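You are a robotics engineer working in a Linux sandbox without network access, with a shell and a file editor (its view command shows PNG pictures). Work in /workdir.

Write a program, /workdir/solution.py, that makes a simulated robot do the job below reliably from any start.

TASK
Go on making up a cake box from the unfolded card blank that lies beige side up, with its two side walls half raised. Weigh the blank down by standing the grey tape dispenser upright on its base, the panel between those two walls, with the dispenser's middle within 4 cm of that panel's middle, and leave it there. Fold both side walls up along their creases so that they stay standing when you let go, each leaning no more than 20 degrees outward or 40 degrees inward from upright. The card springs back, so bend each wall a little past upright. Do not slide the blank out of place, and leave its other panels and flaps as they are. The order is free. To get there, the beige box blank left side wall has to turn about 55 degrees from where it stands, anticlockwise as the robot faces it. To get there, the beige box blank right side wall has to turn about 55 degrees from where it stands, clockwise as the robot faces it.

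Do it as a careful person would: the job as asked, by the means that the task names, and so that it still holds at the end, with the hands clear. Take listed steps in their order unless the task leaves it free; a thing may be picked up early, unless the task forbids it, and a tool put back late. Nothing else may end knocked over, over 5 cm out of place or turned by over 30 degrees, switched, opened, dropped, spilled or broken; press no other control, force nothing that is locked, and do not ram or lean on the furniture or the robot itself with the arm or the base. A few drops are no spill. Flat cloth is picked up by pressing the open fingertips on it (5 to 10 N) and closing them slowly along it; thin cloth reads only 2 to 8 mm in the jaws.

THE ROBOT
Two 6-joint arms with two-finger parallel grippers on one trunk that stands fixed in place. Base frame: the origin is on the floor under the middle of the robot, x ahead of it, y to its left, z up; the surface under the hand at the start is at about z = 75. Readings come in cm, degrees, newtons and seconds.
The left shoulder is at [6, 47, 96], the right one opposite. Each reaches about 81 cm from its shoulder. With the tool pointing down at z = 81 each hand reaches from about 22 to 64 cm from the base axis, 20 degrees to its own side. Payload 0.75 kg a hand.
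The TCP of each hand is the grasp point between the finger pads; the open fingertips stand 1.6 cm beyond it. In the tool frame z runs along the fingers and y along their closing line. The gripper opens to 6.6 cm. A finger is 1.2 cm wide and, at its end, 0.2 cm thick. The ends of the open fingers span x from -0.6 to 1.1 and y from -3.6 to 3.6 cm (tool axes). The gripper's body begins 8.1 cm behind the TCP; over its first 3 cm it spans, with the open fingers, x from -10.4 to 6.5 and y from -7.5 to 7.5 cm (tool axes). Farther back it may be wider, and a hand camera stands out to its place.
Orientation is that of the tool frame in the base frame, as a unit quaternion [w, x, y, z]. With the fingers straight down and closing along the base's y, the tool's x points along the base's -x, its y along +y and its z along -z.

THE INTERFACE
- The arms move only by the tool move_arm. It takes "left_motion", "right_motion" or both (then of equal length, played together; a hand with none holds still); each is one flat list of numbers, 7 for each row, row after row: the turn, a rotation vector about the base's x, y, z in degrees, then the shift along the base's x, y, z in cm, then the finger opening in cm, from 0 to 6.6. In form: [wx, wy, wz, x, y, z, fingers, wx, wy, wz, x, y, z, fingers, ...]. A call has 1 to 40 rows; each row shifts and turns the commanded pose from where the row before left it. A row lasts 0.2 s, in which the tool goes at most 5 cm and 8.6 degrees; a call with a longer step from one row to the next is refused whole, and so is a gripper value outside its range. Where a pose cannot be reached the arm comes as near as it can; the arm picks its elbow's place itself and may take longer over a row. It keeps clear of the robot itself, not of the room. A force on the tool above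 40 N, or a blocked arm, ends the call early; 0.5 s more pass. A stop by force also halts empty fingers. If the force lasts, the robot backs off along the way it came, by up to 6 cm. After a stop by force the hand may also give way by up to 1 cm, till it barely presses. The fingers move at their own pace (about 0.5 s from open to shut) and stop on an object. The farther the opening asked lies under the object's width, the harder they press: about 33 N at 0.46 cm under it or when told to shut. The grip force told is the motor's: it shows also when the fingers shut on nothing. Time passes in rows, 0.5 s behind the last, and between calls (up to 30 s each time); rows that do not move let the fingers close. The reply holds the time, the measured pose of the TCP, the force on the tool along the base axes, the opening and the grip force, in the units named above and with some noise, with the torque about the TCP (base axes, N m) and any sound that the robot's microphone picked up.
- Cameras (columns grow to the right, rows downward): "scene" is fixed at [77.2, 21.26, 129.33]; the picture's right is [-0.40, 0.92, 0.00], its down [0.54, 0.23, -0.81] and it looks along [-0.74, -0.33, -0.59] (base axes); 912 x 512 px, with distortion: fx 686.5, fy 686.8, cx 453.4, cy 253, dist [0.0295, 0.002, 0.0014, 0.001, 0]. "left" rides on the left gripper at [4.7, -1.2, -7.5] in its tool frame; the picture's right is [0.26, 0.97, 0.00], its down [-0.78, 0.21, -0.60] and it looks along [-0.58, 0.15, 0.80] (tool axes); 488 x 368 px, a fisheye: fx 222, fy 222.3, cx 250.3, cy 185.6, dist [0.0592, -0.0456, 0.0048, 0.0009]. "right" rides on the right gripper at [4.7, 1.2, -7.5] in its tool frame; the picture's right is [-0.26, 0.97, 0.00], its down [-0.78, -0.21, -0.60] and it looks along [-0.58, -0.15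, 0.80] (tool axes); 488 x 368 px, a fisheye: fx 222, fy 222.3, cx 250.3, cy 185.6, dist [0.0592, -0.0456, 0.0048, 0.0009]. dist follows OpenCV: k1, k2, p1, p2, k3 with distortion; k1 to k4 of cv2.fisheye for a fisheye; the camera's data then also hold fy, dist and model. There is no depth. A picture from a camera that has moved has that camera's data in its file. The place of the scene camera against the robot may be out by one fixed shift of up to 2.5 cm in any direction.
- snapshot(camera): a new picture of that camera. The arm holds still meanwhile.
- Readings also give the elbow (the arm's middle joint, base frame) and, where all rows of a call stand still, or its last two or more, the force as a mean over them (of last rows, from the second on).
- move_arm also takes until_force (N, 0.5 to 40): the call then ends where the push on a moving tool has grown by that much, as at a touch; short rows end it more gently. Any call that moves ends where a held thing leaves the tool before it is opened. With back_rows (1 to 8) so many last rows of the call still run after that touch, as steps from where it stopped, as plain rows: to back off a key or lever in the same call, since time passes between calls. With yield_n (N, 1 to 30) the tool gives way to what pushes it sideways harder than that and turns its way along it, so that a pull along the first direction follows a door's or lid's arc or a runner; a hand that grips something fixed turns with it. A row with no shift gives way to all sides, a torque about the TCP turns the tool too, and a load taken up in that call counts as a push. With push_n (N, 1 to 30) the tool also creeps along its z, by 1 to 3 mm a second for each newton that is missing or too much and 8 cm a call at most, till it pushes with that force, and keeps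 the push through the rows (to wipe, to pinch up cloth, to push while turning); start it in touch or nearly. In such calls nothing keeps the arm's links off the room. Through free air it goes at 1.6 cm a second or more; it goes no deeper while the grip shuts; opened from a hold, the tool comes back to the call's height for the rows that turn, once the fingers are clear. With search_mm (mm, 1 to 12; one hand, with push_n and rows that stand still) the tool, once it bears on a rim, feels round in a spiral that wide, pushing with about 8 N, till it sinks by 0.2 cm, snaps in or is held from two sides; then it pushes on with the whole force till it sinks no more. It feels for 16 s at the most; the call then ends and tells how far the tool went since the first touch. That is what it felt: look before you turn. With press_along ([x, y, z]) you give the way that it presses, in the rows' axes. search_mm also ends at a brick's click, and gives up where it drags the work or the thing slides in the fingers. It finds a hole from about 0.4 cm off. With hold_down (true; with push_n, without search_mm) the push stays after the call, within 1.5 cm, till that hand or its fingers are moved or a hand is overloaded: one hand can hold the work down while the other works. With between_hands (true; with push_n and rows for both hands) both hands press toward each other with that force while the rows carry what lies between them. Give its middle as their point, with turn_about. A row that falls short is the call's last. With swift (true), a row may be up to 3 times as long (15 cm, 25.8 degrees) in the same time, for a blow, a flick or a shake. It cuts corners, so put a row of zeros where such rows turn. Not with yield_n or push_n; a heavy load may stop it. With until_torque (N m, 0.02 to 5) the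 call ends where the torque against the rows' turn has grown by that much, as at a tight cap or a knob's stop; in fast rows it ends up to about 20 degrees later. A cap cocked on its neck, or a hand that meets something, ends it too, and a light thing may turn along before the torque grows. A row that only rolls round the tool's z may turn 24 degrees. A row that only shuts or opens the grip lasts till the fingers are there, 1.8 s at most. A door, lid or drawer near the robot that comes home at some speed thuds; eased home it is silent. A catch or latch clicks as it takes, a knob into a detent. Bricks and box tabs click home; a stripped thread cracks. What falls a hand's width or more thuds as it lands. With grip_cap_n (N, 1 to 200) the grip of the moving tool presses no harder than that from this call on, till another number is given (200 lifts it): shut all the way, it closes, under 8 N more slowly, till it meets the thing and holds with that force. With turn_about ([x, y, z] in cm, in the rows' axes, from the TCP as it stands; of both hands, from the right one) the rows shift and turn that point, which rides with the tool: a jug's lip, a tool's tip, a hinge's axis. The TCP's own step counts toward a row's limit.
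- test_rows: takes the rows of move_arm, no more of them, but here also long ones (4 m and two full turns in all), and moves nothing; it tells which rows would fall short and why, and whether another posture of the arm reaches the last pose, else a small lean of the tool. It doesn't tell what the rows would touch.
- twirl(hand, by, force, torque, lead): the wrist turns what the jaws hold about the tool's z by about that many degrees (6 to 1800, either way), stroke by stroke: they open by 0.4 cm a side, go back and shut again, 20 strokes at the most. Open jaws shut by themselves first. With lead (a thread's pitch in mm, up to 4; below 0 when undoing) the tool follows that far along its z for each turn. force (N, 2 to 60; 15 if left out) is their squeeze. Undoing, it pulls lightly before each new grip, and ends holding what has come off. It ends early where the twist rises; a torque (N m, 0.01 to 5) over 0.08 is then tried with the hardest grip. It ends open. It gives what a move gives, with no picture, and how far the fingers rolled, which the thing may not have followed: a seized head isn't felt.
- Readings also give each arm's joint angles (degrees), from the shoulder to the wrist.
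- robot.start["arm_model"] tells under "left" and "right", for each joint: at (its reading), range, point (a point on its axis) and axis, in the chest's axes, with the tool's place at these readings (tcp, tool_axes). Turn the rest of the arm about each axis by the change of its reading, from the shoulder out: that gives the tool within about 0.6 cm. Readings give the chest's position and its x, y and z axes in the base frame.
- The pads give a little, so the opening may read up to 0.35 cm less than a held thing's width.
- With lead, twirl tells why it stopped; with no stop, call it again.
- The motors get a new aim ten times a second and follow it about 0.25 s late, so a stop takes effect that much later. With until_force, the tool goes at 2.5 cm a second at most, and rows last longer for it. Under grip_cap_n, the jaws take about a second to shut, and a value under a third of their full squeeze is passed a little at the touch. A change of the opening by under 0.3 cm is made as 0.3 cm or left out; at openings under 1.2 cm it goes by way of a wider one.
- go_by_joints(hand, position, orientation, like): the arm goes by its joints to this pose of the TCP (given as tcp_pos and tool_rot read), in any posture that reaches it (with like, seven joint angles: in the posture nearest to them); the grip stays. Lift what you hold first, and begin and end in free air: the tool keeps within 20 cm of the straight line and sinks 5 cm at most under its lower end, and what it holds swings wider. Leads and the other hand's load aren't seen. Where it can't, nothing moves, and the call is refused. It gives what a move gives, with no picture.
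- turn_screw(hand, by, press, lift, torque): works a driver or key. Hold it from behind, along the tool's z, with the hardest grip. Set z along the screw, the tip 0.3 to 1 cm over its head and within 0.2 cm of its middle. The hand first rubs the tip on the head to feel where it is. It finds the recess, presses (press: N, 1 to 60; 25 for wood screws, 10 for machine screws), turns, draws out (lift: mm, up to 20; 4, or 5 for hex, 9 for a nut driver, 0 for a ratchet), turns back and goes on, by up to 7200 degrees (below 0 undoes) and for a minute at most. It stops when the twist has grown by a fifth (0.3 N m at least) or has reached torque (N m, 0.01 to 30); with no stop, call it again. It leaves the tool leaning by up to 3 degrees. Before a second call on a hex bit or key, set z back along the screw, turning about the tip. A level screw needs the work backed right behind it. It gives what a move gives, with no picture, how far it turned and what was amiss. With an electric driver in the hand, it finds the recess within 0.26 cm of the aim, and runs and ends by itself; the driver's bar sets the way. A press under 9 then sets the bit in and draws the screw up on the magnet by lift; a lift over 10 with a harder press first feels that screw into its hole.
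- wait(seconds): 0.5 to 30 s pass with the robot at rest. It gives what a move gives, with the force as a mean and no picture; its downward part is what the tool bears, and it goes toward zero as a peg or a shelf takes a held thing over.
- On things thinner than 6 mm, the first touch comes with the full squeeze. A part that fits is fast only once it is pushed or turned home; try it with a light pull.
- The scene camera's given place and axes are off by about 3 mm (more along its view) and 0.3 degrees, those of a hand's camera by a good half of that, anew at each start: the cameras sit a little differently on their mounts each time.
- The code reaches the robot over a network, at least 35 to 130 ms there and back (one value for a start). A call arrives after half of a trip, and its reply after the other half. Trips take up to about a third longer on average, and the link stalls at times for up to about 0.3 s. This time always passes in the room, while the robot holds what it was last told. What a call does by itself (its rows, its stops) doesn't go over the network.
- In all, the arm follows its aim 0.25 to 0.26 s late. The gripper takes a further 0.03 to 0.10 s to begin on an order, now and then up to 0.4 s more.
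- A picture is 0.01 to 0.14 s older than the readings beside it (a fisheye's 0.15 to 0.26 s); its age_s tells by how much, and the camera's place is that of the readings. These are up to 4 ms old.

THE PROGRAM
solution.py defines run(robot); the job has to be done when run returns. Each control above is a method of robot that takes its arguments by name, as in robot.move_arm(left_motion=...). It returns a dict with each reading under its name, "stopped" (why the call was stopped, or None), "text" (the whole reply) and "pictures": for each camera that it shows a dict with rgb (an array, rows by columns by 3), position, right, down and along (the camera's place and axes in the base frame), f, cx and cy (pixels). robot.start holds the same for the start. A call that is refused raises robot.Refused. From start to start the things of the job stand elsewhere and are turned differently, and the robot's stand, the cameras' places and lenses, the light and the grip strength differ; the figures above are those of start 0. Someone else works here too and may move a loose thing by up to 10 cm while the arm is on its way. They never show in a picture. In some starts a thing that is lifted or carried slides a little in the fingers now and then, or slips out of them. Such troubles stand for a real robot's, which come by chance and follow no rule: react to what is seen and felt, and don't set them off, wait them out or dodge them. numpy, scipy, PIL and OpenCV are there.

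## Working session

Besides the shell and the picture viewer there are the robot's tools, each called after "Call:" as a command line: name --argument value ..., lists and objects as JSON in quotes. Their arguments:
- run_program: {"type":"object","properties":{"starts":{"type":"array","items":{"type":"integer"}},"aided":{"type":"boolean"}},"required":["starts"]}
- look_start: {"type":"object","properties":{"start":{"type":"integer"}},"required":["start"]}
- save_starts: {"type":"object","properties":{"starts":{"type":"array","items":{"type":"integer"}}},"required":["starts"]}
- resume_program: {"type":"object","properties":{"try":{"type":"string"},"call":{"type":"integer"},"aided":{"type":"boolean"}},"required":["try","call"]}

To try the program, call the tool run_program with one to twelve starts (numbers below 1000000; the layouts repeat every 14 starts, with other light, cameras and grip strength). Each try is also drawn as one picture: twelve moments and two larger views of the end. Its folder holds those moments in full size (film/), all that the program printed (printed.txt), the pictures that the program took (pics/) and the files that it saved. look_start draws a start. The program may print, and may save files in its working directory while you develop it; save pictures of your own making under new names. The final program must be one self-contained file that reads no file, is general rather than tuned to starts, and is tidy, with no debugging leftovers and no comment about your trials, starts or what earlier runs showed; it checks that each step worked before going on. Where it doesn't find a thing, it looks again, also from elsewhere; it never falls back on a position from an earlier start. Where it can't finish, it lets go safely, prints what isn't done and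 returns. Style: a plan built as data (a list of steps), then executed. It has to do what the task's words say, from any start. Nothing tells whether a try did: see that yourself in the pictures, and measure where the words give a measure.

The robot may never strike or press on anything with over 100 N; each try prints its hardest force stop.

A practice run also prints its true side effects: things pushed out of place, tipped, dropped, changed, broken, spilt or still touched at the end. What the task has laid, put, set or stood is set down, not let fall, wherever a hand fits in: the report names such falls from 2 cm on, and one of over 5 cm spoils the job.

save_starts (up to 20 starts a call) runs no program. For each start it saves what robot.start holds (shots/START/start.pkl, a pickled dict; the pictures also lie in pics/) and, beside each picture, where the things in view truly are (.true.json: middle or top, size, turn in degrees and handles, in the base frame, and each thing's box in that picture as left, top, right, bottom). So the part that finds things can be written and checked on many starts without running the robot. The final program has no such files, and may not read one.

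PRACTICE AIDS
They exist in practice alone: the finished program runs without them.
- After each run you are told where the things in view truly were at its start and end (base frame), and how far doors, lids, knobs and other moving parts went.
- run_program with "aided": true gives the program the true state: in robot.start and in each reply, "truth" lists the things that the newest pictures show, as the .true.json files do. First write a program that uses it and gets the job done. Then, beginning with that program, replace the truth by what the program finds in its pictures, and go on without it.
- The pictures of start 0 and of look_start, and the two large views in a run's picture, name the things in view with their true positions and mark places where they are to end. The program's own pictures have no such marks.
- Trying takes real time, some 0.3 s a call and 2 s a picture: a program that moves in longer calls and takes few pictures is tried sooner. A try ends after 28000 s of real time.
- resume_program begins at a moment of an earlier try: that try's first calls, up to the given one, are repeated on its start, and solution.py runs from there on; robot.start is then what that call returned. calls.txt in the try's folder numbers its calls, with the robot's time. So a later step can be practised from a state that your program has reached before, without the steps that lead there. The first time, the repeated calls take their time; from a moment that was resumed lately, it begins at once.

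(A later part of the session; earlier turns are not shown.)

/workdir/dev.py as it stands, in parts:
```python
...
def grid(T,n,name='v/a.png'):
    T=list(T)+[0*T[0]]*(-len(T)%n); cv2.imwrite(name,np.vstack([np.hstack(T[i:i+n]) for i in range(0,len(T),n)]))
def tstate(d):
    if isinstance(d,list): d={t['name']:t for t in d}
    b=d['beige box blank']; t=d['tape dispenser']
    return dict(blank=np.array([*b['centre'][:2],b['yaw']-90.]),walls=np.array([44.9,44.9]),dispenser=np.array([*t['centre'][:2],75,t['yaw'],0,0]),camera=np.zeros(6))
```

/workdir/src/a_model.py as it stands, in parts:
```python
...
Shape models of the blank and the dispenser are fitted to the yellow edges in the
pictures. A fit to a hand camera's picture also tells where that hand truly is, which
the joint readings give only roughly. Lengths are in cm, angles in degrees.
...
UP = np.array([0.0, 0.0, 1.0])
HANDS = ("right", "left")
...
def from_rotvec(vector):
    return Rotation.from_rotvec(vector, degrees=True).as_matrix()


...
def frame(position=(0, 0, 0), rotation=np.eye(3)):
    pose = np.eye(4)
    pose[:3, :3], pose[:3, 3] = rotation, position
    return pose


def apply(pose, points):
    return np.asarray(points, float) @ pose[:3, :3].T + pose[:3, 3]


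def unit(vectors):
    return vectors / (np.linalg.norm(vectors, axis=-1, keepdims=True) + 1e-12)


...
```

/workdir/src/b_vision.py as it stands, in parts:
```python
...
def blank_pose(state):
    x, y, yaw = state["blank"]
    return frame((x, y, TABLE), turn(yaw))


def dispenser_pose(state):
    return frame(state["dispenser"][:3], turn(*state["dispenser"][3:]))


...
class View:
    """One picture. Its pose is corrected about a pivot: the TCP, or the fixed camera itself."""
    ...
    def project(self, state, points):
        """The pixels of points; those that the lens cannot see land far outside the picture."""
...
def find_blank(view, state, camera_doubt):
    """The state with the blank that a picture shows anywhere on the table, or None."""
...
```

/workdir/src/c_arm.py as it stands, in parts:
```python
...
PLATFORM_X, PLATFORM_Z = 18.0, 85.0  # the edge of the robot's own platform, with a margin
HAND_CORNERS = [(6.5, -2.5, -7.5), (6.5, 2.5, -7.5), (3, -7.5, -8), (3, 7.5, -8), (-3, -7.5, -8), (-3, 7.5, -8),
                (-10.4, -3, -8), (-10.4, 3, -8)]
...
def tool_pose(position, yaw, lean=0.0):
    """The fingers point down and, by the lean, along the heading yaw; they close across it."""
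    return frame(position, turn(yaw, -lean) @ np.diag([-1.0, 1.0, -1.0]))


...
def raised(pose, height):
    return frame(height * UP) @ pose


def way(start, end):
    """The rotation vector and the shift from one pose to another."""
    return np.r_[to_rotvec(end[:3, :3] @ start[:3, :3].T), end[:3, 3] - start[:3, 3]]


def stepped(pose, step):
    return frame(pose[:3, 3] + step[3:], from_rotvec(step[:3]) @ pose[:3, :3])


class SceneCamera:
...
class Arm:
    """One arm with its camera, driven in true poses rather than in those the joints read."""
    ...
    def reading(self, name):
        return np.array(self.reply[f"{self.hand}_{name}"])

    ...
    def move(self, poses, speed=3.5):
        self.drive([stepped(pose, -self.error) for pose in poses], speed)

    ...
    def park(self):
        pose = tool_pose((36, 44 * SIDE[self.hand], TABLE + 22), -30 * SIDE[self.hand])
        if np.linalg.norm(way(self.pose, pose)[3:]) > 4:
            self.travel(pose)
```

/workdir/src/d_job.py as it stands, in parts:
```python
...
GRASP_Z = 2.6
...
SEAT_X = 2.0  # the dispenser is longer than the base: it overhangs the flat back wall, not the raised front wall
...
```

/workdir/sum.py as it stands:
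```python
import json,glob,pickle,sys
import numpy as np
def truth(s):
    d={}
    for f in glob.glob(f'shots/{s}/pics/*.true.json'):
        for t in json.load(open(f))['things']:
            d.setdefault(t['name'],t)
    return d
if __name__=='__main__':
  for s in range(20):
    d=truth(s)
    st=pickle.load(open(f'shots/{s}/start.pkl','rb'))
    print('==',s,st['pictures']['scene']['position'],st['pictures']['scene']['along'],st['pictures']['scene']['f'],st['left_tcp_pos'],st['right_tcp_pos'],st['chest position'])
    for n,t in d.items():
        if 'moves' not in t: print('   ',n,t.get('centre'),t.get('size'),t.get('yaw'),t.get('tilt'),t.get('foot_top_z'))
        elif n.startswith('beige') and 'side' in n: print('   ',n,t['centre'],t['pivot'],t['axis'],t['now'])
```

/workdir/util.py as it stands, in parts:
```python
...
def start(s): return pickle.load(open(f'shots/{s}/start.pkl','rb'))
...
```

```bash
cd /workdir && cat src/d_job.py src/z_log.py t7.py util.py dev.py
```

```text
# ---------------------------------------------------------------- planning the dispenser's way

GRASP_Z = 2.6
HIGH_CARRY, LOW_CARRY = 9.0, 4.5
SEAT_X = 2.0  # the dispenser is longer than the base: it overhangs the flat back wall, not the raised front wall
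LEANS = (0, 12, 20, 27, 33)

Transfer = namedtuple("Transfer", "cost arm grasp target")


def carry_height(blank, source, target):
    """High where the dispenser may pass over a wall of the blank, else low."""
    across = [(np.linalg.inv(blank) @ pose)[1, 3] for pose in (source, target)]
    clear = across[0] * across[1] > 0 and min(np.abs(across)) > BASE_Y + WALL + DISPENSER_X + 0.5
    return LOW_CARRY if clear else HIGH_CARRY


def best_transfer(arms, blank, source, targets):
    """The easiest single pick and place from source to one of the targets (pose, cost), or None."""
    options = []
    for arm, end, lean in itertools.product(arms, (0, 180), LEANS):
        grasp = tool_pose(GRASP_Z * UP, end, lean)
        if not (arm.reaches(source @ grasp) and arm.reaches(raised(source @ grasp, HIGH_CARRY))):
            continue
        for target, cost in targets:
            if arm.reaches(target @ grasp):
                height = carry_height(blank, source, target)
                path = arm.swing(raised(source @ grasp, height), raised(target @ grasp, height))
                if all(map(arm.reaches, path)):
                    options.append(Transfer(100 + cost + 0.08 * lean ** 2 + 2 * len(path), arm, grasp, target))
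    return min(options, key=lambda option: option.cost, default=None)


def plan_transfers(arms, blank, source):
    """One transfer onto the base, or two by way of a spot beside the blank where no arm spans the way."""
    seats = [(blank @ frame((SEAT_X, 0, CARD), turn(end + skew)), 3 * abs(skew))
             for end in (0, 180) for skew in (0, -7, 7)]
    direct = best_transfer(arms, blank, source, seats)
    if direct:
        return [direct]
    routes = []
    side = np.sign((np.linalg.inv(blank) @ source)[1, 3])
    for x, y, yaw in itertools.product((-10, -5, 0), (23, 27), range(0, 360, 20)):
        spot = blank @ frame((x, side * y, 0), turn(yaw))
        second = best_transfer(arms, blank, spot, seats) if spot[0, 3] > PLATFORM_X + 8 else None
        first = second and best_transfer(arms, blank, source, [(spot, 0)])
        if first:
            routes.append([first, second])
    if not routes:
        raise Trouble("no arm can take the dispenser to the base")
    return min(routes, key=lambda route: sum(transfer.cost for transfer in route))


# ---------------------------------------------------------------- the job

SPRING_BACK = 17.0
WALL_AIM, WALL_LEAST, WALL_MOST = 96.0, 80.0, 122.0
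PUSH_RADIUS, PUSH_LEAN = 5.0, 35.0
STANDING = (0.3, 0.3, 0.05, 1.5, 0.3, 0.3)  # doubt about the pose of a dispenser that stands where it was seen


class Job:
    def __init__(self, robot):
        self.scene = SceneCamera(robot)
        self.arms = {hand: Arm(robot, hand) for hand in HANDS}
        self.state = {"walls": np.array([45.0, 45.0])}
        self.home = None  # where the blank lay at first
        self.source = self.in_hand = None  # of the held dispenser: where it stood, and its pose in the tool's frame

    # ---- looking

    def viewpoints(self):
        """Cameras to search with, one after another, each brought into place."""
        yield self.scene
        for arm in self.arms.values():
            arm.park()
        yield self.scene
        for hand, arm in self.arms.items():
            for x, y, yaw in ((34, 30, 20), (34, 15, 30), (42, 20, 80), (32, 3, 50)):
                arm.travel(tool_pose((x, SIDE[hand] * y, TABLE + 22), -SIDE[hand] * yaw, -10))
                yield arm
            arm.park()

    def survey(self):
        """Find the blank and the dispenser anew, wherever they are."""
        found = {"walls": self.state["walls"]}
        for eye in self.viewpoints():
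            view, state = eye.view(), {**found, "camera": eye.error}
            if "blank" not in found:
                state = find_blank(view, state, eye.doubt) or state
            elif eye is not self.scene:
                fit = refine(view, state, {"camera": eye.doubt}, aim(view, state))
                state = fit if convincing(*support(view, fit)["blank"]) else state
            if "dispenser" not in found:
                state = find_dispenser(view, state) or state
            eye.error = state.pop("camera")
            found = state
            if "blank" in found and "dispenser" in found:
                self.state = found
                return
        raise Trouble("the " + ("dispenser" if "blank" in found else "blank") + " is nowhere to be seen")

    def look(self, arm, part):
        """Measure where a hand truly is, from a picture that has to show that part where it is thought to be."""
        view, prior = arm.view(), {**self.state, "camera": arm.error}
        spread = {"camera": arm.doubt, "dispenser": STANDING}
        fits = [refine(view, prior, spread, start) for start in (prior, aim(view, prior))]
        fit = max(fits, key=lambda fit: sum(count for count, _ in support(view, fit).values()))
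        if not convincing(*support(view, fit)[part]):
            raise Trouble(f"the {part} is not where it was seen")
        self.adopt(arm, fit)
        return view

    def adopt(self, arm, fit):
        arm.error = fit["camera"]
        self.state = {key: fit[key] for key in self.state}

    def beside_blank(self, hand, out, height, lean=0.0):
        """A tool pose that faces the wall on a hand's side, so far out from its crease and so high."""
        return blank_pose(self.state) @ tool_pose((0, SIDE[hand] * (BASE_Y + out), height), -90 * SIDE[hand], lean)

    def calibrate(self, hand):
        """With the fingers seen against the blank, measure the camera's mount and the blank's place."""
        arm = self.arms[hand]
        for out in (8, 10, 6.5):
            arm.travel(self.beside_blank(hand, out, 15, lean=10))
            shift = finger_shift(arm.view(), arm.read)
            if shift is not None:
                arm.mount_error = arm.mount_error + shift
                break
        view, prior = arm.view(), {"blank": self.state["blank"], "walls": self.state["walls"], "camera": arm.error}
        fit = find_blank(view, prior, arm.doubt)
        if fit is None or np.linalg.norm(fit["blank"][:2] - prior["blank"][:2]) > 5:
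            raise Trouble("the blank is not where it was seen")
        doubt = 1.5 if self.home is None else 0.5
        fit = refine(view, prior, {"blank": (doubt, doubt, 0.3), "camera": arm.doubt}, fit)
        correction = blank_pose(fit) @ np.linalg.inv(blank_pose(prior))
        self.scene.error[3:5] += fit["blank"][:2] - prior["blank"][:2]
        self.adopt(arm, {**fit, "dispenser": dispenser_state(correction @ dispenser_pose(self.state))})
        self.home = fit["blank"]

    # ---- the dispenser

    def seated(self):
        """Whether the dispenser stands in the middle of the base and leaves the walls room to bend."""
        pose = np.linalg.inv(blank_pose(self.state)) @ dispenser_pose(self.state)
        corners = apply(pose, [(x, y, 0) for x, y in rectangle(-DISPENSER_X, DISPENSER_X, -DISPENSER_Y, DISPENSER_Y)])
        return np.linalg.norm(pose[:2, 3]) < 3.6 and pose[0, 3] > 0.3 and np.abs(corners[:, 1]).max() < BASE_Y - 1.2

    def weigh_down(self):
        for _ in range(5):
            if self.seated():
                return
            transfer = plan_transfers(self.arms.values(), blank_pose(self.state), dispenser_pose(self.state))[0]
            for arm in self.arms.values():
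                if arm is not transfer.arm:
                    arm.park()
            self.pick_up(transfer.arm, transfer.grasp)
            self.carry(transfer.arm, transfer.target)
            self.set_down(transfer.arm, transfer.target)
            self.look(transfer.arm, "dispenser")
        if not self.seated():
            raise Trouble("the dispenser does not stand in the middle of the base")

    def pick_up(self, arm, grasp):
        def above(height):
            return raised(dispenser_pose(self.state) @ grasp, height)

        def lined_up(height):
            step = way(arm.pose, above(height))
            along, across, up = np.abs(step[3:] @ dispenser_pose(self.state)[:3, :3])
            return across < 0.15 and along < 0.5 and up < 0.7 and np.linalg.norm(step[:3]) < 2.5

        arm.travel(above(9.0))
        self.look(arm, "dispenser")
        for height in (6.5, 4.5, 4.5, 4.5, 4.5, 4.5):
            arm.nudge([above(height)])
            self.look(arm, "dispenser")
            if lined_up(4.5):
                break
        else:
            raise Trouble("the fingers do not line up with the dispenser")
        for height in (1.8, 0.0):
            arm.nudge([above(height)], speed=0.8)
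            if arm.pose[2, 3] - above(height)[2, 3] > 0.8:
                raise Trouble("a finger came down on the dispenser")
        self.source = dispenser_pose(self.state)
        self.in_hand = np.linalg.inv(arm.pose) @ self.source
        arm.grip(SHUT)
        if not arm.holding:
            raise Trouble("the fingers did not close on the dispenser's body")

    def check_hold(self, arm):
        """Measure how the dispenser sits in the fingers, and the hand's place if the blank shows past it."""
        if not arm.holding:
            raise Trouble("the dispenser has left the fingers")
        view = arm.view()
        prior = {**self.state, "dispenser": dispenser_state(arm.pose @ self.in_hand), "camera": arm.error}
        fit = refine(view, prior, {"camera": (2, 2, 2, 0.4, 0.4, 0.4), "dispenser": (0.7, 0.7, 0.7, 3, 5, 3)},
                     reaches=(20, 14, 10, 6, 4))
        self.adopt(arm, fit)
        self.in_hand = np.linalg.inv(arm.pose) @ dispenser_pose(fit)

    def holding_at(self, target, height):
        return raised(target @ np.linalg.inv(self.in_hand), height)

    def carry(self, arm, target):
        here = arm.pose @ self.in_hand
        height = carry_height(blank_pose(self.state), here, target)
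        start = self.holding_at(frame((*here[:2, 3], TABLE), turn(dispenser_state(here)[3])), height)
        arm.nudge([raised(start, -1.0)], speed=1.5)
        if not arm.holding:
            raise Trouble("the dispenser has left the fingers")
        arm.move([start] + arm.swing(start, self.holding_at(target, height)), speed=2.5)

    def set_down(self, arm, target):
        for height in (3.0, 1.0):
            self.check_hold(arm)
            arm.nudge([self.holding_at(target, height)])
        self.touch_down(arm)
        self.state["dispenser"] = dispenser_state(arm.pose @ self.in_hand) * (1, 1, 0, 1, 0, 0) + (0, 0, target[2, 3], 0, 0, 0)
        arm.grip(OPEN)
        arm.nudge([raised(arm.pose, 3.5)], speed=0.8)
        arm.rise()

    def touch_down(self, arm):
        """Lower the dispenser until the hand no longer follows, so that the table bears it."""
        stalls = 0
        for _ in range(16):
            before = arm.pose[2, 3]
            arm.drive([raised(arm.command, -0.35)], rest=0)
            stalls = stalls + 1 if before - arm.pose[2, 3] < 0.15 else 0
            if stalls >= 2 and (arm.pose @ self.in_hand)[2, 3] < TABLE + 1.2:
                return
            if stalls >= 6:
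                break
        raise Trouble("the dispenser does not come down on the table")

    # ---- the walls

    def measure_wall(self, hand):
        arm = self.arms[hand]
        arm.travel(self.beside_blank(hand, 9, 14, lean=20))
        view = self.look(arm, "blank")
        prior = find_wall(view, {**self.state, "camera": arm.error}, hand)
        own = np.array(HANDS) == hand
        self.adopt(arm, refine(view, prior, {"camera": arm.doubt, "walls": np.where(own, 5, 0.01)}, reaches=(6, 4, 3)))
        return self.state["walls"][own][0]

    def push_wall(self, hand, angle, bend):
        """Slip the fingertips under a wall, sweep it round its crease to bend, and let it spring back."""
        def tips(out, height):
            return self.beside_blank(hand, out, height, PUSH_LEAN) @ frame(-FINGERTIP)

        def arc(first, last):
            turns = np.radians(np.linspace(first, last, 2 + int(abs(last - first) / 12)))
            return [tips(PUSH_RADIUS * np.cos(t), PUSH_RADIUS * np.sin(t)) for t in turns[1:]]

        arm = self.arms[hand]
        entry = np.clip(angle - 14, 9, 60)
        out, height = PUSH_RADIUS * np.cos(np.radians(entry)), PUSH_RADIUS * np.sin(np.radians(entry))
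        arm.move([tips(8.5, 7)])
        self.look(arm, "blank")
        arm.nudge([tips(8.2, height)])
        arm.nudge([tips(out, height)])
        arm.nudge(arc(entry, 80), speed=0.7)
        arm.nudge(arc(80, bend), speed=0.7)
        self.state["walls"][HANDS.index(hand)] = bend - SPRING_BACK
        arm.nudge(arc(bend, 70) + [tips(7, 6)], speed=1.0)

    def fold(self, hand):
        if not self.seated():
            raise Trouble("the blank is not weighed down")
        angle, bend = self.measure_wall(hand), WALL_AIM + SPRING_BACK
        for _ in range(3):
            if angle >= WALL_LEAST:
                break
            self.push_wall(hand, angle, bend)
            angle, bend = self.measure_wall(hand), bend + 7
        if not WALL_LEAST <= angle <= WALL_MOST:
            raise Trouble(f"the wall stands at {angle:.0f} degrees from flat")

    # ---- ending and recovering

    def confirm(self):
        for arm in self.arms.values():
            arm.park()
        self.survey()
        if not self.seated():
            raise Trouble("the dispenser does not stand in the middle of the base")
        if np.linalg.norm(self.state["blank"][:2] - self.home[:2]) > 3:
            raise Trouble("the blank no longer lies where it lay")

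    def let_go(self):
        """Put a held dispenser back where it stood, open the hands and lift them clear."""
        for arm in self.arms.values():
            if arm.holding:
                self.carry(arm, self.source)
                self.set_down(arm, self.source)
            if arm.opening != OPEN:
                arm.grip(OPEN)
            arm.rise()


Step = namedtuple("Step", "name action arguments tries")

PLAN = [
    Step("find the blank and the dispenser", Job.survey, (), 1),
    Step("calibrate the left hand", Job.calibrate, ("left",), 3),
    Step("calibrate the right hand", Job.calibrate, ("right",), 3),
    Step("stand the dispenser on the base", Job.weigh_down, (), 8),
    Step("fold up the side wall on the robot's right", Job.fold, ("right",), 3),
    Step("fold up the side wall on the robot's left", Job.fold, ("left",), 3),
    Step("check the result with the hands clear", Job.confirm, (), 1),
]


def carry_out(job, step, troubles):
    """Try a step; before each further try, let go and look at the table afresh."""
    for attempt in range(step.tries):
        try:
            if attempt:
                job.let_go()
                job.survey()
            step.action(job, *step.arguments)
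            return True
        except troubles as trouble:
            print(f"{step.name}: {trouble}")
    return False


def run(robot):
    job, troubles = Job(robot), (Trouble, robot.Refused)
    for index, step in enumerate(PLAN):
        if not carry_out(job, step, troubles):
            carry_out(job, Step("let go", Job.let_go, (), 1), troubles)
            print("Not done:", "; ".join(left.name for left in PLAN[index:]))
            return
    print("Done: the dispenser stands on the base and both side walls are up.")


import pickle as _pk
np.set_printoptions(precision=2,suppress=True,linewidth=200)
_O=open('out.txt','w')
def _P(*a): print(len(_R.log)-1,*a,file=_O,flush=True)
class _Rec:
    def __init__(s,r): s._r=r; s.start=r.start; s.Refused=r.Refused; s.log=[('start',{},r.start)]
    def __getattr__(s,n):
        def f(**k):
            x=getattr(s._r,n)(**k); s.log.append((n,k,x))
            if n=='move_arm':
                h='left' if 'left_motion' in k else 'right'
                _P('   mv',h[0],x['clock'],x[h+'_tcp_pos'],'F',x[h+'_contact_force'],'w',x[h+'_gripper_width'],x['stopped'] or '',[l for l in x['text'].split('\n') if 'sound' in l or 'heard' in l] or '')
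            for t in x.get('truth',[]) if n=='snapshot' else []:
                if t['name']=='tape dispenser': _P('   true',t['centre'],t['yaw'],t['tilt'])
            return x
        return f
def _hook(n):
    f=getattr(Job,n)
    def g(s,*a):
        if n in('pick_up','carry','set_down','push_wall'): _P(n,a if n=='push_wall' else (a[0].hand,dispenser_state(a[1])))
        pre=_pk.dumps((s.state,{h:(x.error,x.mount_error) for h,x in s.arms.items()},s.in_hand,s.scene.error))
        try: r=f(s,*a)
        finally: _S.append((len(_R.log)-1,n,_pk.loads(pre)))
        if n=='look': _P(' look',a[0].hand[0],a[0].error,[(c,round(float(b),2)) for c,b in support(r,{**s.state,'camera':a[0].error}).values()],'rel',(np.linalg.inv(dispenser_pose(s.state))@a[0].pose)[:3,3])
        if n=='check_hold': _P(' hold',a[0].error,s.state['dispenser'],'tcp in disp',np.linalg.inv(s.in_hand)[:3,3],np.linalg.inv(s.in_hand)[:3,2])
        if n=='survey': _P('survey',s.state)
        if n=='measure_wall': _P('wall',a,round(r,1))
        if n=='touch_down': _P('touch',dispenser_state(a[0].pose@s.in_hand))
        if n=='calibrate': _P('cal',a,s.arms[a[0]].mount_error,s.arms[a[0]].error,s.state['blank'])
        return r
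    setattr(Job,n,g)
    PLAN[:]=[p._replace(action=g) if p.action is f else p for p in PLAN]
for _n in 'pick_up carry set_down push_wall look check_hold survey measure_wall touch_down calibrate'.split(): _hook(_n)
_run=run; _S=[]
def run(robot):
    global _R
    _R=_Rec(robot)
    try: _run(_R)
    finally: _pk.dump(_R.log,open('log.pkl','wb')); _pk.dump(_S,open('states.pkl','wb'))
from dev import *
import time,types
for s in range(14):
    rb=types.SimpleNamespace(start=start(s)); A=[Arm(rb,h) for h in HANDS]; st=tstate(truth(s)); t=time.time()
    p=plan_transfers(A,blank_pose(st),dispenser_pose(st))
    print(s,[(x.arm.hand,round(x.cost),'lean',round(np.degrees(np.arccos(-x.grasp[2,2]))),'end',round(heading(x.grasp)),dispenser_state(x.target)[[0,1,3]],'span',round(np.linalg.norm(x.arm.wrist(x.target@x.grasp)))) for x in p],round(time.time()-t,1))
import json,glob,pickle,cv2,numpy as np
from sum import truth
def start(s): return pickle.load(open(f'shots/{s}/start.pkl','rb'))
def proj(c,P):
    P=np.asarray(P,float); d=P-np.asarray(c['position'])
    x,y,z=d@np.asarray(c['right']),d@np.asarray(c['down']),d@np.asarray(c['along'])
    k=c['dist']
    if c['model']=='fisheye':
        r=np.hypot(x,y)+1e-9; t=np.arctan2(r,z); td=t*(1+k[0]*t**2+k[1]*t**4+k[2]*t**6+k[3]*t**8)
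        u,v=td*x/r,td*y/r
    else:
        x,y=x/z,y/z; r2=x*x+y*y; g=1+k[0]*r2+k[1]*r2**2+k[4]*r2**3
        u=x*g+2*k[2]*x*y+k[3]*(r2+2*x*x); v=y*g+k[2]*(r2+2*y*y)+2*k[3]*x*y
    return np.stack([c['f']*u+c['cx'],c['fy']*v+c['cy']],-1)
from util import *
exec(''.join(open('src/'+f+'.py').read() for f in('a_model','b_vision','c_arm','d_job')))
np.set_printoptions(precision=2,suppress=True,linewidth=170)
def toolpose(r,h):
    q=r[h+'_tool_rot']; return frame(r[h+'_tcp_pos'],Rotation.from_quat([*q[1:],q[0]]).as_matrix())
def draw(view,state,k=1):
    im=cv2.resize(view.lens['rgb'][...,::-1],None,fx=k,fy=k,interpolation=cv2.INTER_CUBIC)
    o=Outline(view,state); p=o.pixels(state); off,f=o.offsets(state,4)
    for q,a,b in zip(p,off,f): cv2.circle(im,tuple(((q+.5)*k-.5).round().astype(int)),1,(255,0,0) if b and abs(a)<2 else (0,0,255),-1)
    return im
def grid(T,n,name='v/a.png'):
    T=list(T)+[0*T[0]]*(-len(T)%n); cv2.imwrite(name,np.vstack([np.hstack(T[i:i+n]) for i in range(0,len(T),n)]))
def tstate(d):
    if isinstance(d,list): d={t['name']:t for t in d}
    b=d['beige box blank']; t=d['tape dispenser']
    return dict(blank=np.array([*b['centre'][:2],b['yaw']-90.]),walls=np.array([44.9,44.9]),dispenser=np.array([*t['centre'][:2],75,t['yaw'],0,0]),camera=np.zeros(6))
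```

```bash
cd /workdir && cat > t8.py <<'E'
from dev import *
import time,types
def why(self,pose):
    read = stepped(pose, -self.error)
    wrist = self.wrist(read)
    span = np.linalg.norm(wrist)
    if span>60.5: return (round(span,1),)
    sideways = unit(np.cross(UP, wrist))
    droop = np.degrees(np.arccos((span ** 2 + self.fore ** 2 - self.upper ** 2) / (2 * span * self.fore)))
    forearm = from_rotvec(droop * sideways) @ unit(wrist)
    hinge = unit(np.cross(forearm, read[:3, 2]))
    cosines = np.clip([hinge @ sideways, forearm @ read[:3, 2], hinge @ read[:3, 1]], -1, 1)
    roll, bend, twist = np.degrees(np.arccos(cosines))
    x, _, z = apply(pose, HAND_CORNERS).T
    return (round(float(span),1),round(roll),round(bend),round(twist),int(((x > PLATFORM_X) | (z > PLATFORM_Z)).all()))
if __name__=='__main__':
  for s in range(14):
    rb=types.SimpleNamespace(start=start(s)); A=[Arm(rb,h) for h in HANDS]; st=tstate(truth(s))
    print(s,st['blank'],st['dispenser'][[0,1,3]])
    seat=blank_pose(st)@frame((SEAT_X,0,0))
    for a in A:
        print('   ',a.hand,'seat',[(l,float(why(a,seat@tool_pose(GRASP_Z*UP,0,l))[0]),float(why(a,raised(seat@tool_pose(GRASP_Z*UP,0,l),9))[0])) for l in (0,20,33)],'src',[float(why(a,dispenser_pose(st)@tool_pose(GRASP_Z*UP,0,l))[0]) for l in (-30,0,30)])
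  print(A[0].model)
E
python3 t8.py
```

```text
0 [33.4  9.1  0. ] [ 30.  -15.8 -12. ]
    right seat [(0, 63.3, 64.2), (20, 60.5, 61.2), (33, 59.1, 59.5)] src [44.6, 39.4, 36.2]
    left seat [(0, 48.0, 49.1), (20, 44.1, 45.1), (33, 42.2, 42.8)] src [73.2, 67.3, 62.4]
1 [38.1 18.1  0. ] [  35.1  -17.  -175. ]
    right seat [(0, 73.5, 74.3), (20, 70.6, 71.2), (33, 69.1, 69.5)] src [34.9, 41.8, 49.8]
    left seat [(0, 44.7, 45.9), (20, 39.7, 40.8), (33, 37.1, 37.8)] src [67.7, 70.3, 74.2]
2 [38.9  9.3  0. ] [  36.4  -17.2 -156. ]
    right seat [(0, 66.3, 67.1), (20, 62.9, 63.6), (33, 61.2, 61.7)] src [33.4, 42.6, 52.1]
    left seat [(0, 51.4, 52.5), (20, 47.0, 47.9), (33, 44.7, 45.3)] src [71.5, 71.1, 72.0]
3 [38.1 12.2  0. ] [ 36.5 -13.6 -50. ]
    right seat [(0, 68.3, 69.1), (20, 65.2, 65.8), (33, 63.6, 64.0)] src [45.0, 45.2, 47.6]
    left seat [(0, 48.7, 49.9), (20, 44.2, 45.2), (33, 41.9, 42.5)] src [77.6, 67.9, 58.2]
4 [46.8  5.1  0. ] [ 43.6 -19.1 -55. ]
    right seat [(0, 67.5, 68.3), (20, 63.3, 64.0), (33, 61.1, 61.6)] src [47.6, 46.9, 48.2]
    left seat [(0, 59.9, 60.8), (20, 55.2, 56.0), (33, 52.7, 53.2)] src [86.0, 76.1, 66.1]
5 [45.4  3.2  0. ] [ 41.4 -32.1 163. ]
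    right seat [(0, 65.1, 65.9), (20, 60.9, 61.6), (33, 58.7, 59.2)] src [31.4, 38.4, 46.5]
    left seat [(0, 60.3, 61.2), (20, 55.8, 56.6), (33, 53.4, 53.9)] src [80.5, 86.7, 93.5]
6 [43.9 16.6  0. ] [ 42.4 -19.6 -76. ]
    right seat [(0, 75.1, 75.8), (20, 71.7, 72.3), (33, 69.9, 70.3)] src [42.7, 45.6, 50.3]
    left seat [(0, 50.2, 51.2), (20, 44.9, 45.9), (33, 42.0, 42.6)] src [85.6, 75.9, 66.3]
7 [40.4  3.7  0. ] [ 37.4 -28.2 -96. ]
    right seat [(0, 62.4, 63.3), (20, 58.7, 59.4), (33, 56.8, 57.2)] src [31.6, 36.6, 43.4]
    left seat [(0, 56.6, 57.5), (20, 52.4, 53.2), (33, 50.3, 50.8)] src [90.4, 81.5, 72.9]
8 [47.3  4.1  0. ] [ 42.4 -21.9  51. ]
    right seat [(0, 67.0, 67.8), (20, 62.8, 63.5), (33, 60.5, 61.0)] src [53.9, 44.2, 34.8]
    left seat [(0, 61.0, 61.9), (20, 56.3, 57.1), (33, 53.8, 54.3)] src [74.6, 77.9, 82.4]
9 [41.7 16.5  0. ] [ 40.2  -9.2 120. ]
    right seat [(0, 73.9, 74.6), (20, 70.6, 71.2), (33, 69.0, 69.3)] src [54.9, 51.0, 48.8]
    left seat [(0, 48.5, 49.6), (20, 43.4, 44.4), (33, 40.6, 41.3)] src [55.8, 65.8, 75.8]
10 [40.5  1.4  0. ] [ 36.2 -23.3 -91. ]
    right seat [(0, 60.6, 61.5), (20, 56.8, 57.5), (33, 54.8, 55.3)] src [33.0, 38.4, 45.4]
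    left seat [(0, 58.4, 59.4), (20, 54.4, 55.2), (33, 52.3, 52.8)] src [85.7, 76.5, 67.5]
11 [40.6 12.9  0. ] [ 38.4 -17.  136. ]
    right seat [(0, 70.2, 71.0), (20, 66.9, 67.5), (33, 65.2, 65.6)] src [44.7, 44.2, 45.8]
    left seat [(0, 50.1, 51.1), (20, 45.3, 46.2), (33, 42.8, 43.3)] src [62.4, 71.8, 81.2]
12 [41.5  6.5  0. ] [ 38.3 -25.1  63. ]
    right seat [(0, 65.4, 66.2), (20, 61.7, 62.4), (33, 59.8, 60.2)] src [48.0, 39.1, 30.7]
    left seat [(0, 55.2, 56.2), (20, 50.8, 51.7), (33, 48.5, 49.0)] src [73.1, 79.0, 85.6]
13 [42.7  9.1  0. ] [ 38.2 -19.5 121. ]
    right seat [(0, 68.2, 69.0), (20, 64.5, 65.2), (33, 62.6, 63.1)] src [45.1, 42.4, 41.9]
    left seat [(0, 54.2, 55.2), (20, 49.5, 50.4), (33, 47.0, 47.6)] src [64.0, 73.9, 83.9]
{'at': [46.15, 29.59, 0.0, 69.69, 0.04, 81.51, 46.02], 'range': [[-175.0, 175.0], [-104.0, 70.0], [0.0, 0.0], [2.0, 178.0], [-175.0, 175.0], [-105.0, 126.0], [-175.0, 175.0]], 'point': [[6.0, -47.0, -4.81], [6.0, -47.0, 0.0], [6.0, -47.0, 0.0], [19.85, -32.58, 23.15], [33.52, -18.35, 19.92], [40.36, -11.23, 18.31], [40.26, -11.33, 7.84]], 'axis': [[0.0, 0.0, 1.0], [-0.7212, 0.6928, 0.0], [0.0, 0.0, 0.0], [-0.7212, 0.6928, 0.0], [0.6837, 0.7117, -0.1613], [-0.7211, 0.6928, 0.0006], [-0.01, -0.0095, -0.9999]], 'slides': [False, False, False, False, False, False, False], 'tcp': [40.17, -11.42, -1.66], 'tool_axes': [[-1.0, -0.0013, 0.0092], [-0.0014, 1.0, -0.0095], [-0.0092, -0.0095, -0.9999]]}
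```

```bash
cd /workdir && cat src/a_model.py src/b_vision.py src/c_arm.py > solution.py && cat >> solution.py <<'E'

def run(robot):
    np.set_printoptions(precision=1,suppress=True,linewidth=200)
    O=open('out.txt','w')
    arms={h:Arm(robot,h) for h in HANDS}
    arms['right'].park()
    a=arms['left']
    def P(tag):
        print(tag,'span %.1f'%np.linalg.norm(a.wrist(a.read)),'cmdspan %.1f'%np.linalg.norm(a.wrist(a.command)),'lag',way(a.command,a.read),'F',a.reading('contact_force'),'|F| %.0f'%np.linalg.norm(a.reading('contact_force')),a.reading('joint angles'),a.reply['stopped'],file=O,flush=True)
    def at(span,z,lean,bearing=-45,hd=0):
        p=tool_pose((0,0,z),hd,lean)
        w=a.wrist(p); r=np.sqrt(span**2-w[2]**2)
        want=np.array([r*np.cos(np.radians(bearing)),r*np.sin(np.radians(bearing)),w[2]])
        return frame(want-w)@p
    for span in (50,53,55,56.5,58,59,59.8):
        for z in (87,84,87):
            try: a.move([at(span,z,20)],speed=2)
            except Trouble as t: print(t,a.reply['text'],file=O)
            P(f'{span} {z}')
        try: a.move([at(span-3,87,20)],speed=2)
        except Trouble as t: print(t,file=O)
        P('back')
E
```

```text
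(no output)
```

Call:
run_program --starts '[4]' --aided true

```text
start 4: the program ran to its end; ended at 38 s after 29 calls; force stops 1, the hardest at 40 N; side effects: none; picture: runs/006_start4/film.png
truly, at the start (base frame, cm): tape dispenser middle [43.6, -19.1, 78.6], turned -55.0 degrees; beige box blank middle [46.8, 5.1, 75.0], turned 90.0 degrees; beige box blank left side wall middle [46.8, -4.2, 77.4], turned to 44.9 degrees (shut 90.0, open 0.0); beige box blank right side wall middle [46.8, 14.4, 77.4], turned to 44.9 degrees (shut 90.0, open 0.0); beige box blank right front hook flap middle [37.0, 15.5, 76.4], turned to 10.5 degrees (shut 90.0, open 0.0); beige box blank front wall middle [37.4, 5.1, 75.7], turned to 11.5 degrees (shut 90.0, open 0.0); beige box blank right back hook flap middle [56.8, 15.5, 75.6], turned to 8.6 degrees (shut 90.0, open 0.0); beige box blank left front hook flap middle [36.9, -5.3, 76.2], turned to 6.5 degrees (shut 90.0, open 0.0); beige box blank back wall middle [56.2, 5.1, 75.0], turned to -0.0 degrees (shut 90.0, open 0.0); beige box blank right dust flap middle [65.6, 9.7, 75.7], turned to 163.6 degrees (shut 90.0, open 0.0); top green box blank tuck flap middle [59.8, 36.3, 75.8], turned to -0.1 degrees (shut 90.0, open 0.0); green box blank tuck flap middle [59.5, 36.9, 75.4], turned to 0.0 degrees (shut 90.0, open 0.0); beige box blank left back hook flap middle [56.8, -5.3, 75.4], turned to 5.6 degrees (shut 90.0, open 0.0); top green box blank left dust flap middle [67.0, 27.5, 75.8], turned to 0.0 degrees (shut 90.0, open 0.0); beige box blank lid middle [65.6, 5.1, 75.0], turned to 0.0 degrees (shut 90.0, open 0.0); beige box blank left dust flap middle [65.6, 0.4, 75.7], turned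 to 163.6 degrees (shut 90.0, open 0.0)
truly, at the end (base frame, cm): tape dispenser middle [43.6, -19.1, 78.6], turned -55.0 degrees; beige box blank middle [46.8, 5.1, 75.0], turned 90.0 degrees; beige box blank left side wall middle [46.8, -4.2, 77.4], turned to 44.9 degrees (shut 90.0, open 0.0); beige box blank right side wall middle [46.8, 14.4, 77.4], turned to 44.9 degrees (shut 90.0, open 0.0); beige box blank back wall middle [56.2, 5.1, 75.0], turned to -0.0 degrees (shut 90.0, open 0.0); beige box blank right back hook flap middle [56.8, 15.5, 75.6], turned to 8.6 degrees (shut 90.0, open 0.0); beige box blank right dust flap middle [65.6, 9.7, 75.7], turned to 163.6 degrees (shut 90.0, open 0.0); beige box blank lid middle [65.6, 5.1, 75.0], turned to 0.0 degrees (shut 90.0, open 0.0); beige box blank left back hook flap middle [56.8, -5.3, 75.4], turned to 5.6 degrees (shut 90.0, open 0.0); beige box blank left dust flap middle [65.6, 0.4, 75.7], turned to 163.6 degrees (shut 90.0, open 0.0); beige box blank front wall middle [37.4, 5.1, 75.7], turned to 11.5 degrees (shut 90.0, open 0.0); beige box blank tuck flap middle [72.5, 5.1, 75.5], turned to 25.8 degrees (shut 90.0, open 0.0); beige box blank right front hook flap middle [37.0, 15.5, 76.4], turned to 10.5 degrees (shut 90.0, open 0.0); beige box blank left front hook flap middle [36.9, -5.3, 76.2], turned to 6.5 degrees (shut 90.0, open 0.0); top green box blank left dust flap middle [67.0, 27.5, 75.8], turned to 0.0 degrees (shut 90.0, open 0.0); desk fan speed dial middle [76.5, -9.0, 79.7], turned to 0.0 degrees (shut 0.0, open 120.0)
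truly, parts that move: beige box blank left side wall turns from 90 (shut) to 0 (open) degrees: 44.9 at the start, 44.9 to 44.9 on the way, 44.9 at the end; beige box blank right side wall turns from 90 (shut) to 0 (open) degrees: 44.9 at the start, 44.9 to 44.9 on the way, 44.9 at the end; beige box blank right front hook flap turns from 90 (shut) to 0 (open) degrees: 10.5 at the start, 10.5 to 10.5 on the way, 10.5 at the end; beige box blank front wall turns from 90 (shut) to 0 (open) degrees: 11.5 at the start, 11.5 to 11.5 on the way, 11.5 at the end; beige box blank right back hook flap turns from 90 (shut) to 0 (open) degrees: 8.6 at the start, 8.6 to 8.6 on the way, 8.6 at the end; beige box blank left front hook flap turns from 90 (shut) to 0 (open) degrees: 6.5 at the start, 6.5 to 6.5 on the way, 6.5 at the end; beige box blank back wall turns from 90 (shut) to 0 (open) degrees: -0 at the start, -0 to -0 on the way, -0 at the end; beige box blank right dust flap turns from 90 (shut) to 0 (open) degrees: 163.6 at the start, 163.6 to 163.6 on the way, 163.6 at the end
```

```bash
cd /workdir && cat runs/006_start4/out.txt | cut -c1-330
```

```text
50 87 span 49.4 cmdspan 50.0 lag [ 0.2  0.2 -0.2 -0.4  0.5  0.1] F [-14.   13.6   2.1] |F| 20 [ 44.9  32.4   0.   81.8 -17.5  52.9  53.6] None
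50 84 span 49.5 cmdspan 50.0 lag [ 0.2  0.2 -0.2 -0.4  0.4  0.2] F [-13.4  13.7   2.5] |F| 19 [ 45.   35.9   0.   81.6 -18.3  49.8  55. ] None
50 87 span 49.6 cmdspan 50.0 lag [ 1.5  1.5 -0.2 -0.5  0.5 -2. ] F [-1.9  1.3 -9.3] |F| 10 [ 45.   35.1   0.   81.1 -17.6  52.8  53.7] None
back span 46.8 cmdspan 47.0 lag [ 0.9  1.1 -0.4 -0.3  0.2 -1.4] F [ 14.9 -15.1  -3.6] |F| 22 [ 45.   29.5   0.   89.9 -18.4  49.1  55. ] None
53 87 span 52.6 cmdspan 53.0 lag [-0.2 -0.1 -0.2 -0.2  0.3  0.2] F [-16.   17.2  -2. ] |F| 24 [ 44.9  38.5   0.   70.5 -16.6  57.3  52. ] None
53 84 span 52.7 cmdspan 53.0 lag [-0.1 -0.  -0.2 -0.2  0.3  0.2] F [-8.8  9.2  2.7] |F| 13 [ 44.9  41.8   0.   70.5 -17.1  54.4  53.1] None
53 87 span 52.6 cmdspan 53.0 lag [ 1.1  1.1 -0.2 -0.3  0.4 -2. ] F [ 11.8 -11.3  -7.4] |F| 18 [ 44.9  40.9   0.   70.5 -16.7  56.9  52.2] None
back span 50.0 cmdspan 50.0 lag [ 1.1  1.2 -0.3 -0.2  0.2 -1.7] F [ 15.8 -16.9  -2.5] |F| 23 [ 45.   35.2   0.   80.2 -17.4  53.1  53.4] None
55 87 span 54.7 cmdspan 55.0 lag [-0.1 -0.1 -0.  -0.1  0.3  0. ] F [-18.2  18.3  -1.4] |F| 26 [ 44.9  43.2   0.   62.3 -16.1  60.8  51. ] None
55 84 span 54.6 cmdspan 55.0 lag [-0.3 -0.1 -0.3 -0.2  0.2  0.5] F [-3.4  4.2  5. ] |F| 7 [ 44.9  45.9   0.   62.3 -16.3  58.1  51.6] None
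55 87 span 54.7 cmdspan 55.0 lag [ 1.5  1.5 -0.2 -0.4  0.5 -2.5] F [ 3.9 -3.5 -8.9] |F| 10 [ 44.9  45.7   0.   62.2 -16.1  60.7  50.9] None
back span 51.7 cmdspan 52.0 lag [ 1.1  1.2 -0.3 -0.3  0.3 -1.8] F [ 18.3 -17.4  -3. ] |F| 25 [ 45.   38.8   0.   73.8 -16.8  55.8  52.5] None
56.5 87 span 56.0 cmdspan 56.5 lag [ 0.  -0.1 -0.1 -0.3  0.4 -0. ] F [-20.4  20.4  -1. ] |F| 29 [ 44.9  46.5   0.   56.2 -15.7  63.5  50.1] None
56.5 84 span 56.1 cmdspan 56.5 lag [ 0.2  0.3 -0.3 -0.4  0.4 -0.1] F [-18.1  19.4   2.3] |F| 27 [ 44.9  49.9   0.   55.7 -15.8  61.2  50.6] None
56.5 87 span 56.2 cmdspan 56.5 lag [ 1.8  1.7 -0.2 -0.4  0.6 -2.8] F [-1.8  3.2 -9.3] |F| 10 [ 44.9  49.8   0.   55.  -15.6  64.1  49.8] None
back span 53.4 cmdspan 53.5 lag [ 1.2  1.4 -0.4 -0.3  0.3 -2. ] F [ 20.8 -19.7  -3.5] |F| 29 [ 45.   42.4   0.   67.5 -16.2  58.6  51.5] None
58 87 span 57.7 cmdspan 58.0 lag [-0.1 -0.1 -0.4 -0.1  0.2 -0. ] F [-23.1  24.   -1.4] |F| 33 [ 44.9  51.4   0.   47.  -15.1  67.7  48.6] None
58 84 span 57.7 cmdspan 58.0 lag [ 0.1  0.2 -0.3 -0.3  0.3  0. ] F [-17.   17.5   1.1] |F| 24 [ 44.9  54.3   0.   46.9 -15.2  65.3  49.3] None
58 87 span 57.7 cmdspan 58.0 lag [ 1.7  1.6 -0.2 -0.4  0.5 -2.8] F [ 4.4 -4.1 -7.7] |F| 10 [ 44.9  54.1   0.   46.8 -15.1  67.7  48.8] None
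back span 54.9 cmdspan 55.0 lag [ 1.2  1.4 -0.4 -0.3  0.3 -2.1] F [ 21.1 -21.6  -2.4] |F| 30 [ 45.   45.7   0.   61.4 -15.8  61.2  50.5] None
59 87 span 58.7 cmdspan 59.0 lag [-0.1 -0.1 -0.2 -0.1  0.2 -0.1] F [-24.7  25.5  -2.6] |F| 36 [ 44.9  55.1   0.   39.8 -14.8  71.   47.8] None
59 84 span 58.7 cmdspan 59.0 lag [-0.1  0.1 -0.4 -0.2  0.2  0.1] F [-10.5  11.1   3.2] |F| 16 [ 44.9  58.    0.   39.6 -14.8  68.7  48.3] None
59 87 span 58.7 cmdspan 59.0 lag [ 1.7  1.7 -0.2 -0.4  0.5 -2.9] F [-4.  5. -8.] |F| 10 [ 44.9  57.9   0.   39.4 -14.8  71.2  47.8] None
back span 55.8 cmdspan 56.0 lag [ 1.4  1.5 -0.5 -0.4  0.4 -2.2] F [ 22.8 -23.3  -2.6] |F| 33 [ 45.   47.9   0.   57.4 -15.5  63.   49.8] None
59.8 87 span 59.4 cmdspan 59.8 lag [-0.1 -0.1 -0.4 -0.1  0.3 -0. ] F [-26.9  27.   -1.8] |F| 38 [ 44.9  58.4   0.   33.4 -14.5  74.1  46.9] None
59.8 84 span 59.5 cmdspan 59.8 lag [-0.2 -0.1 -0.4 -0.2  0.2  0.4] F [-3.3  3.2  3.4] |F| 6 [ 44.9  61.1   0.   33.1 -14.5  71.6  47.4] None
59.8 87 span 59.5 cmdspan 59.8 lag [ 1.5  1.5 -0.1 -0.4  0.5 -2.8] F [ 16.2 -16.9  -4.9] |F| 24 [ 44.9  61.1   0.   33.1 -14.5  74.   47. ] None
the left arm was stopped: stopped in row 2 (left hand): the force on the tool passed its limit at 40 N (the readings are from after the stop); the commanded pose is now the measured one
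back span 59.2 cmdspan 59.2 lag [0. 0. 0. 0. 0. 0.] F [-26.1  25.8  -1.9] |F| 37 [ 44.9  58.8   0.   36.2 -14.6  72.7  47.4] stopped in row 2 (left hand): the force on the tool passed its limit at 40 N (the readings are from after the stop); the commanded pose is now the measured one
```

View /workdir/runs/006_start4/film.png

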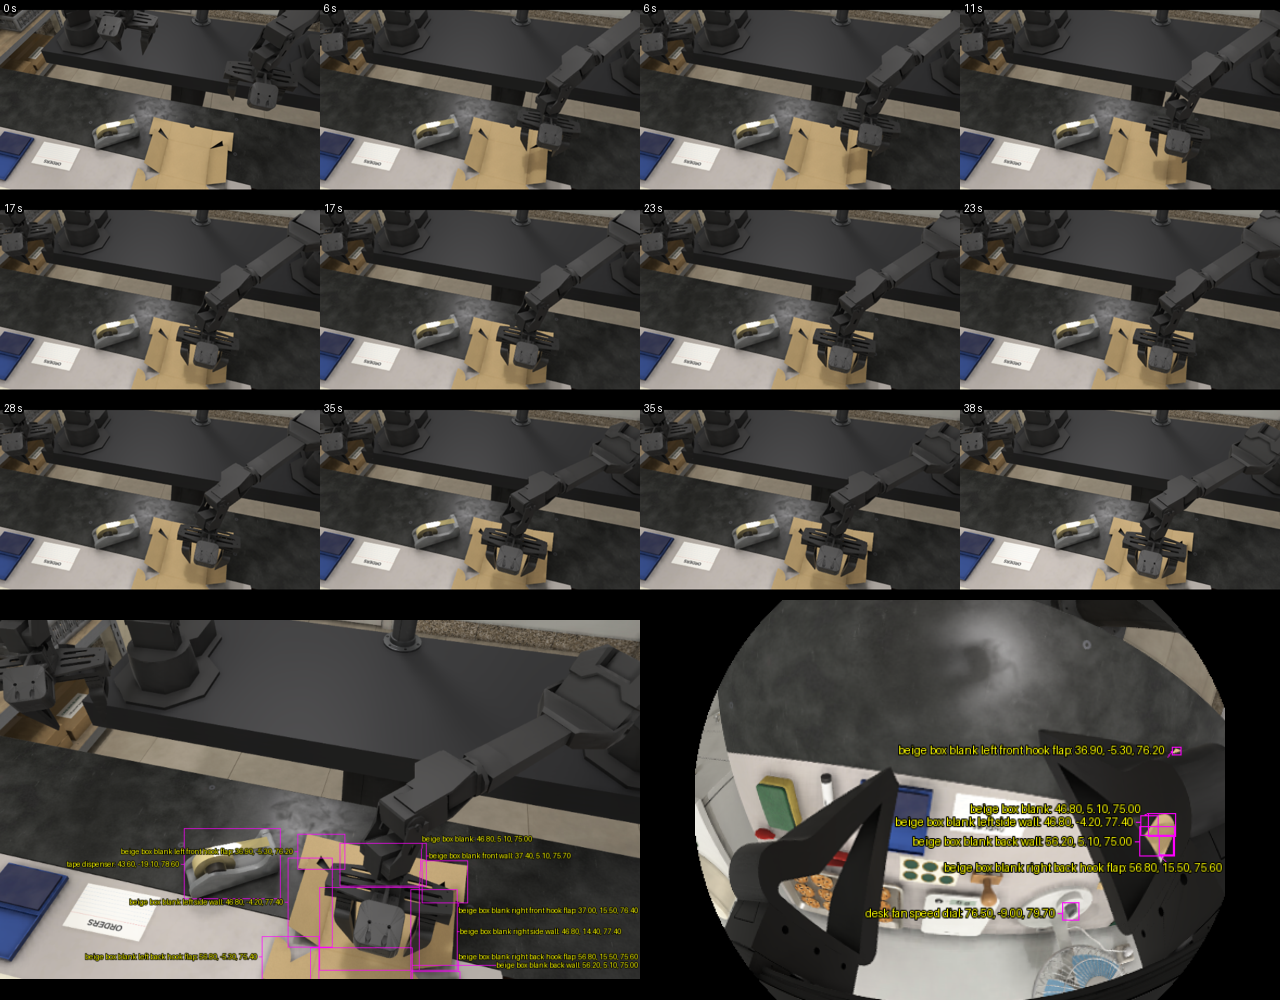

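```bash
cd /workdir && cat > t9.py <<'E'
from dev import *
T=[]
for s in range(14):
    r=start(s); v=View(r['pictures']['scene']); st=find_blank(v,{'walls':np.array([45.,45]),'camera':np.zeros(6)},SceneCamera.doubt)
    xs=np.arange(20,-30,-0.25); ys=np.arange(35,-55,-0.25)
    X,Y=np.meshgrid(xs,ys,indexing='ij')
    p=v.project(st,apply(blank_pose(st),np.stack([X,Y,0*X],-1))).astype(np.float32)
    im=cv2.remap(v.lens['rgb'][...,::-1],p[...,0],p[...,1],cv2.INTER_LINEAR)
    im[int((20+22)*4),::6]=(0,0,255)
    cv2.putText(im,str(s),(3,195),0,0.6,(0,255,255),2)
    T.append(im)
grid(T,4)
E
python3 t9.py
```

```text
(no output)
```

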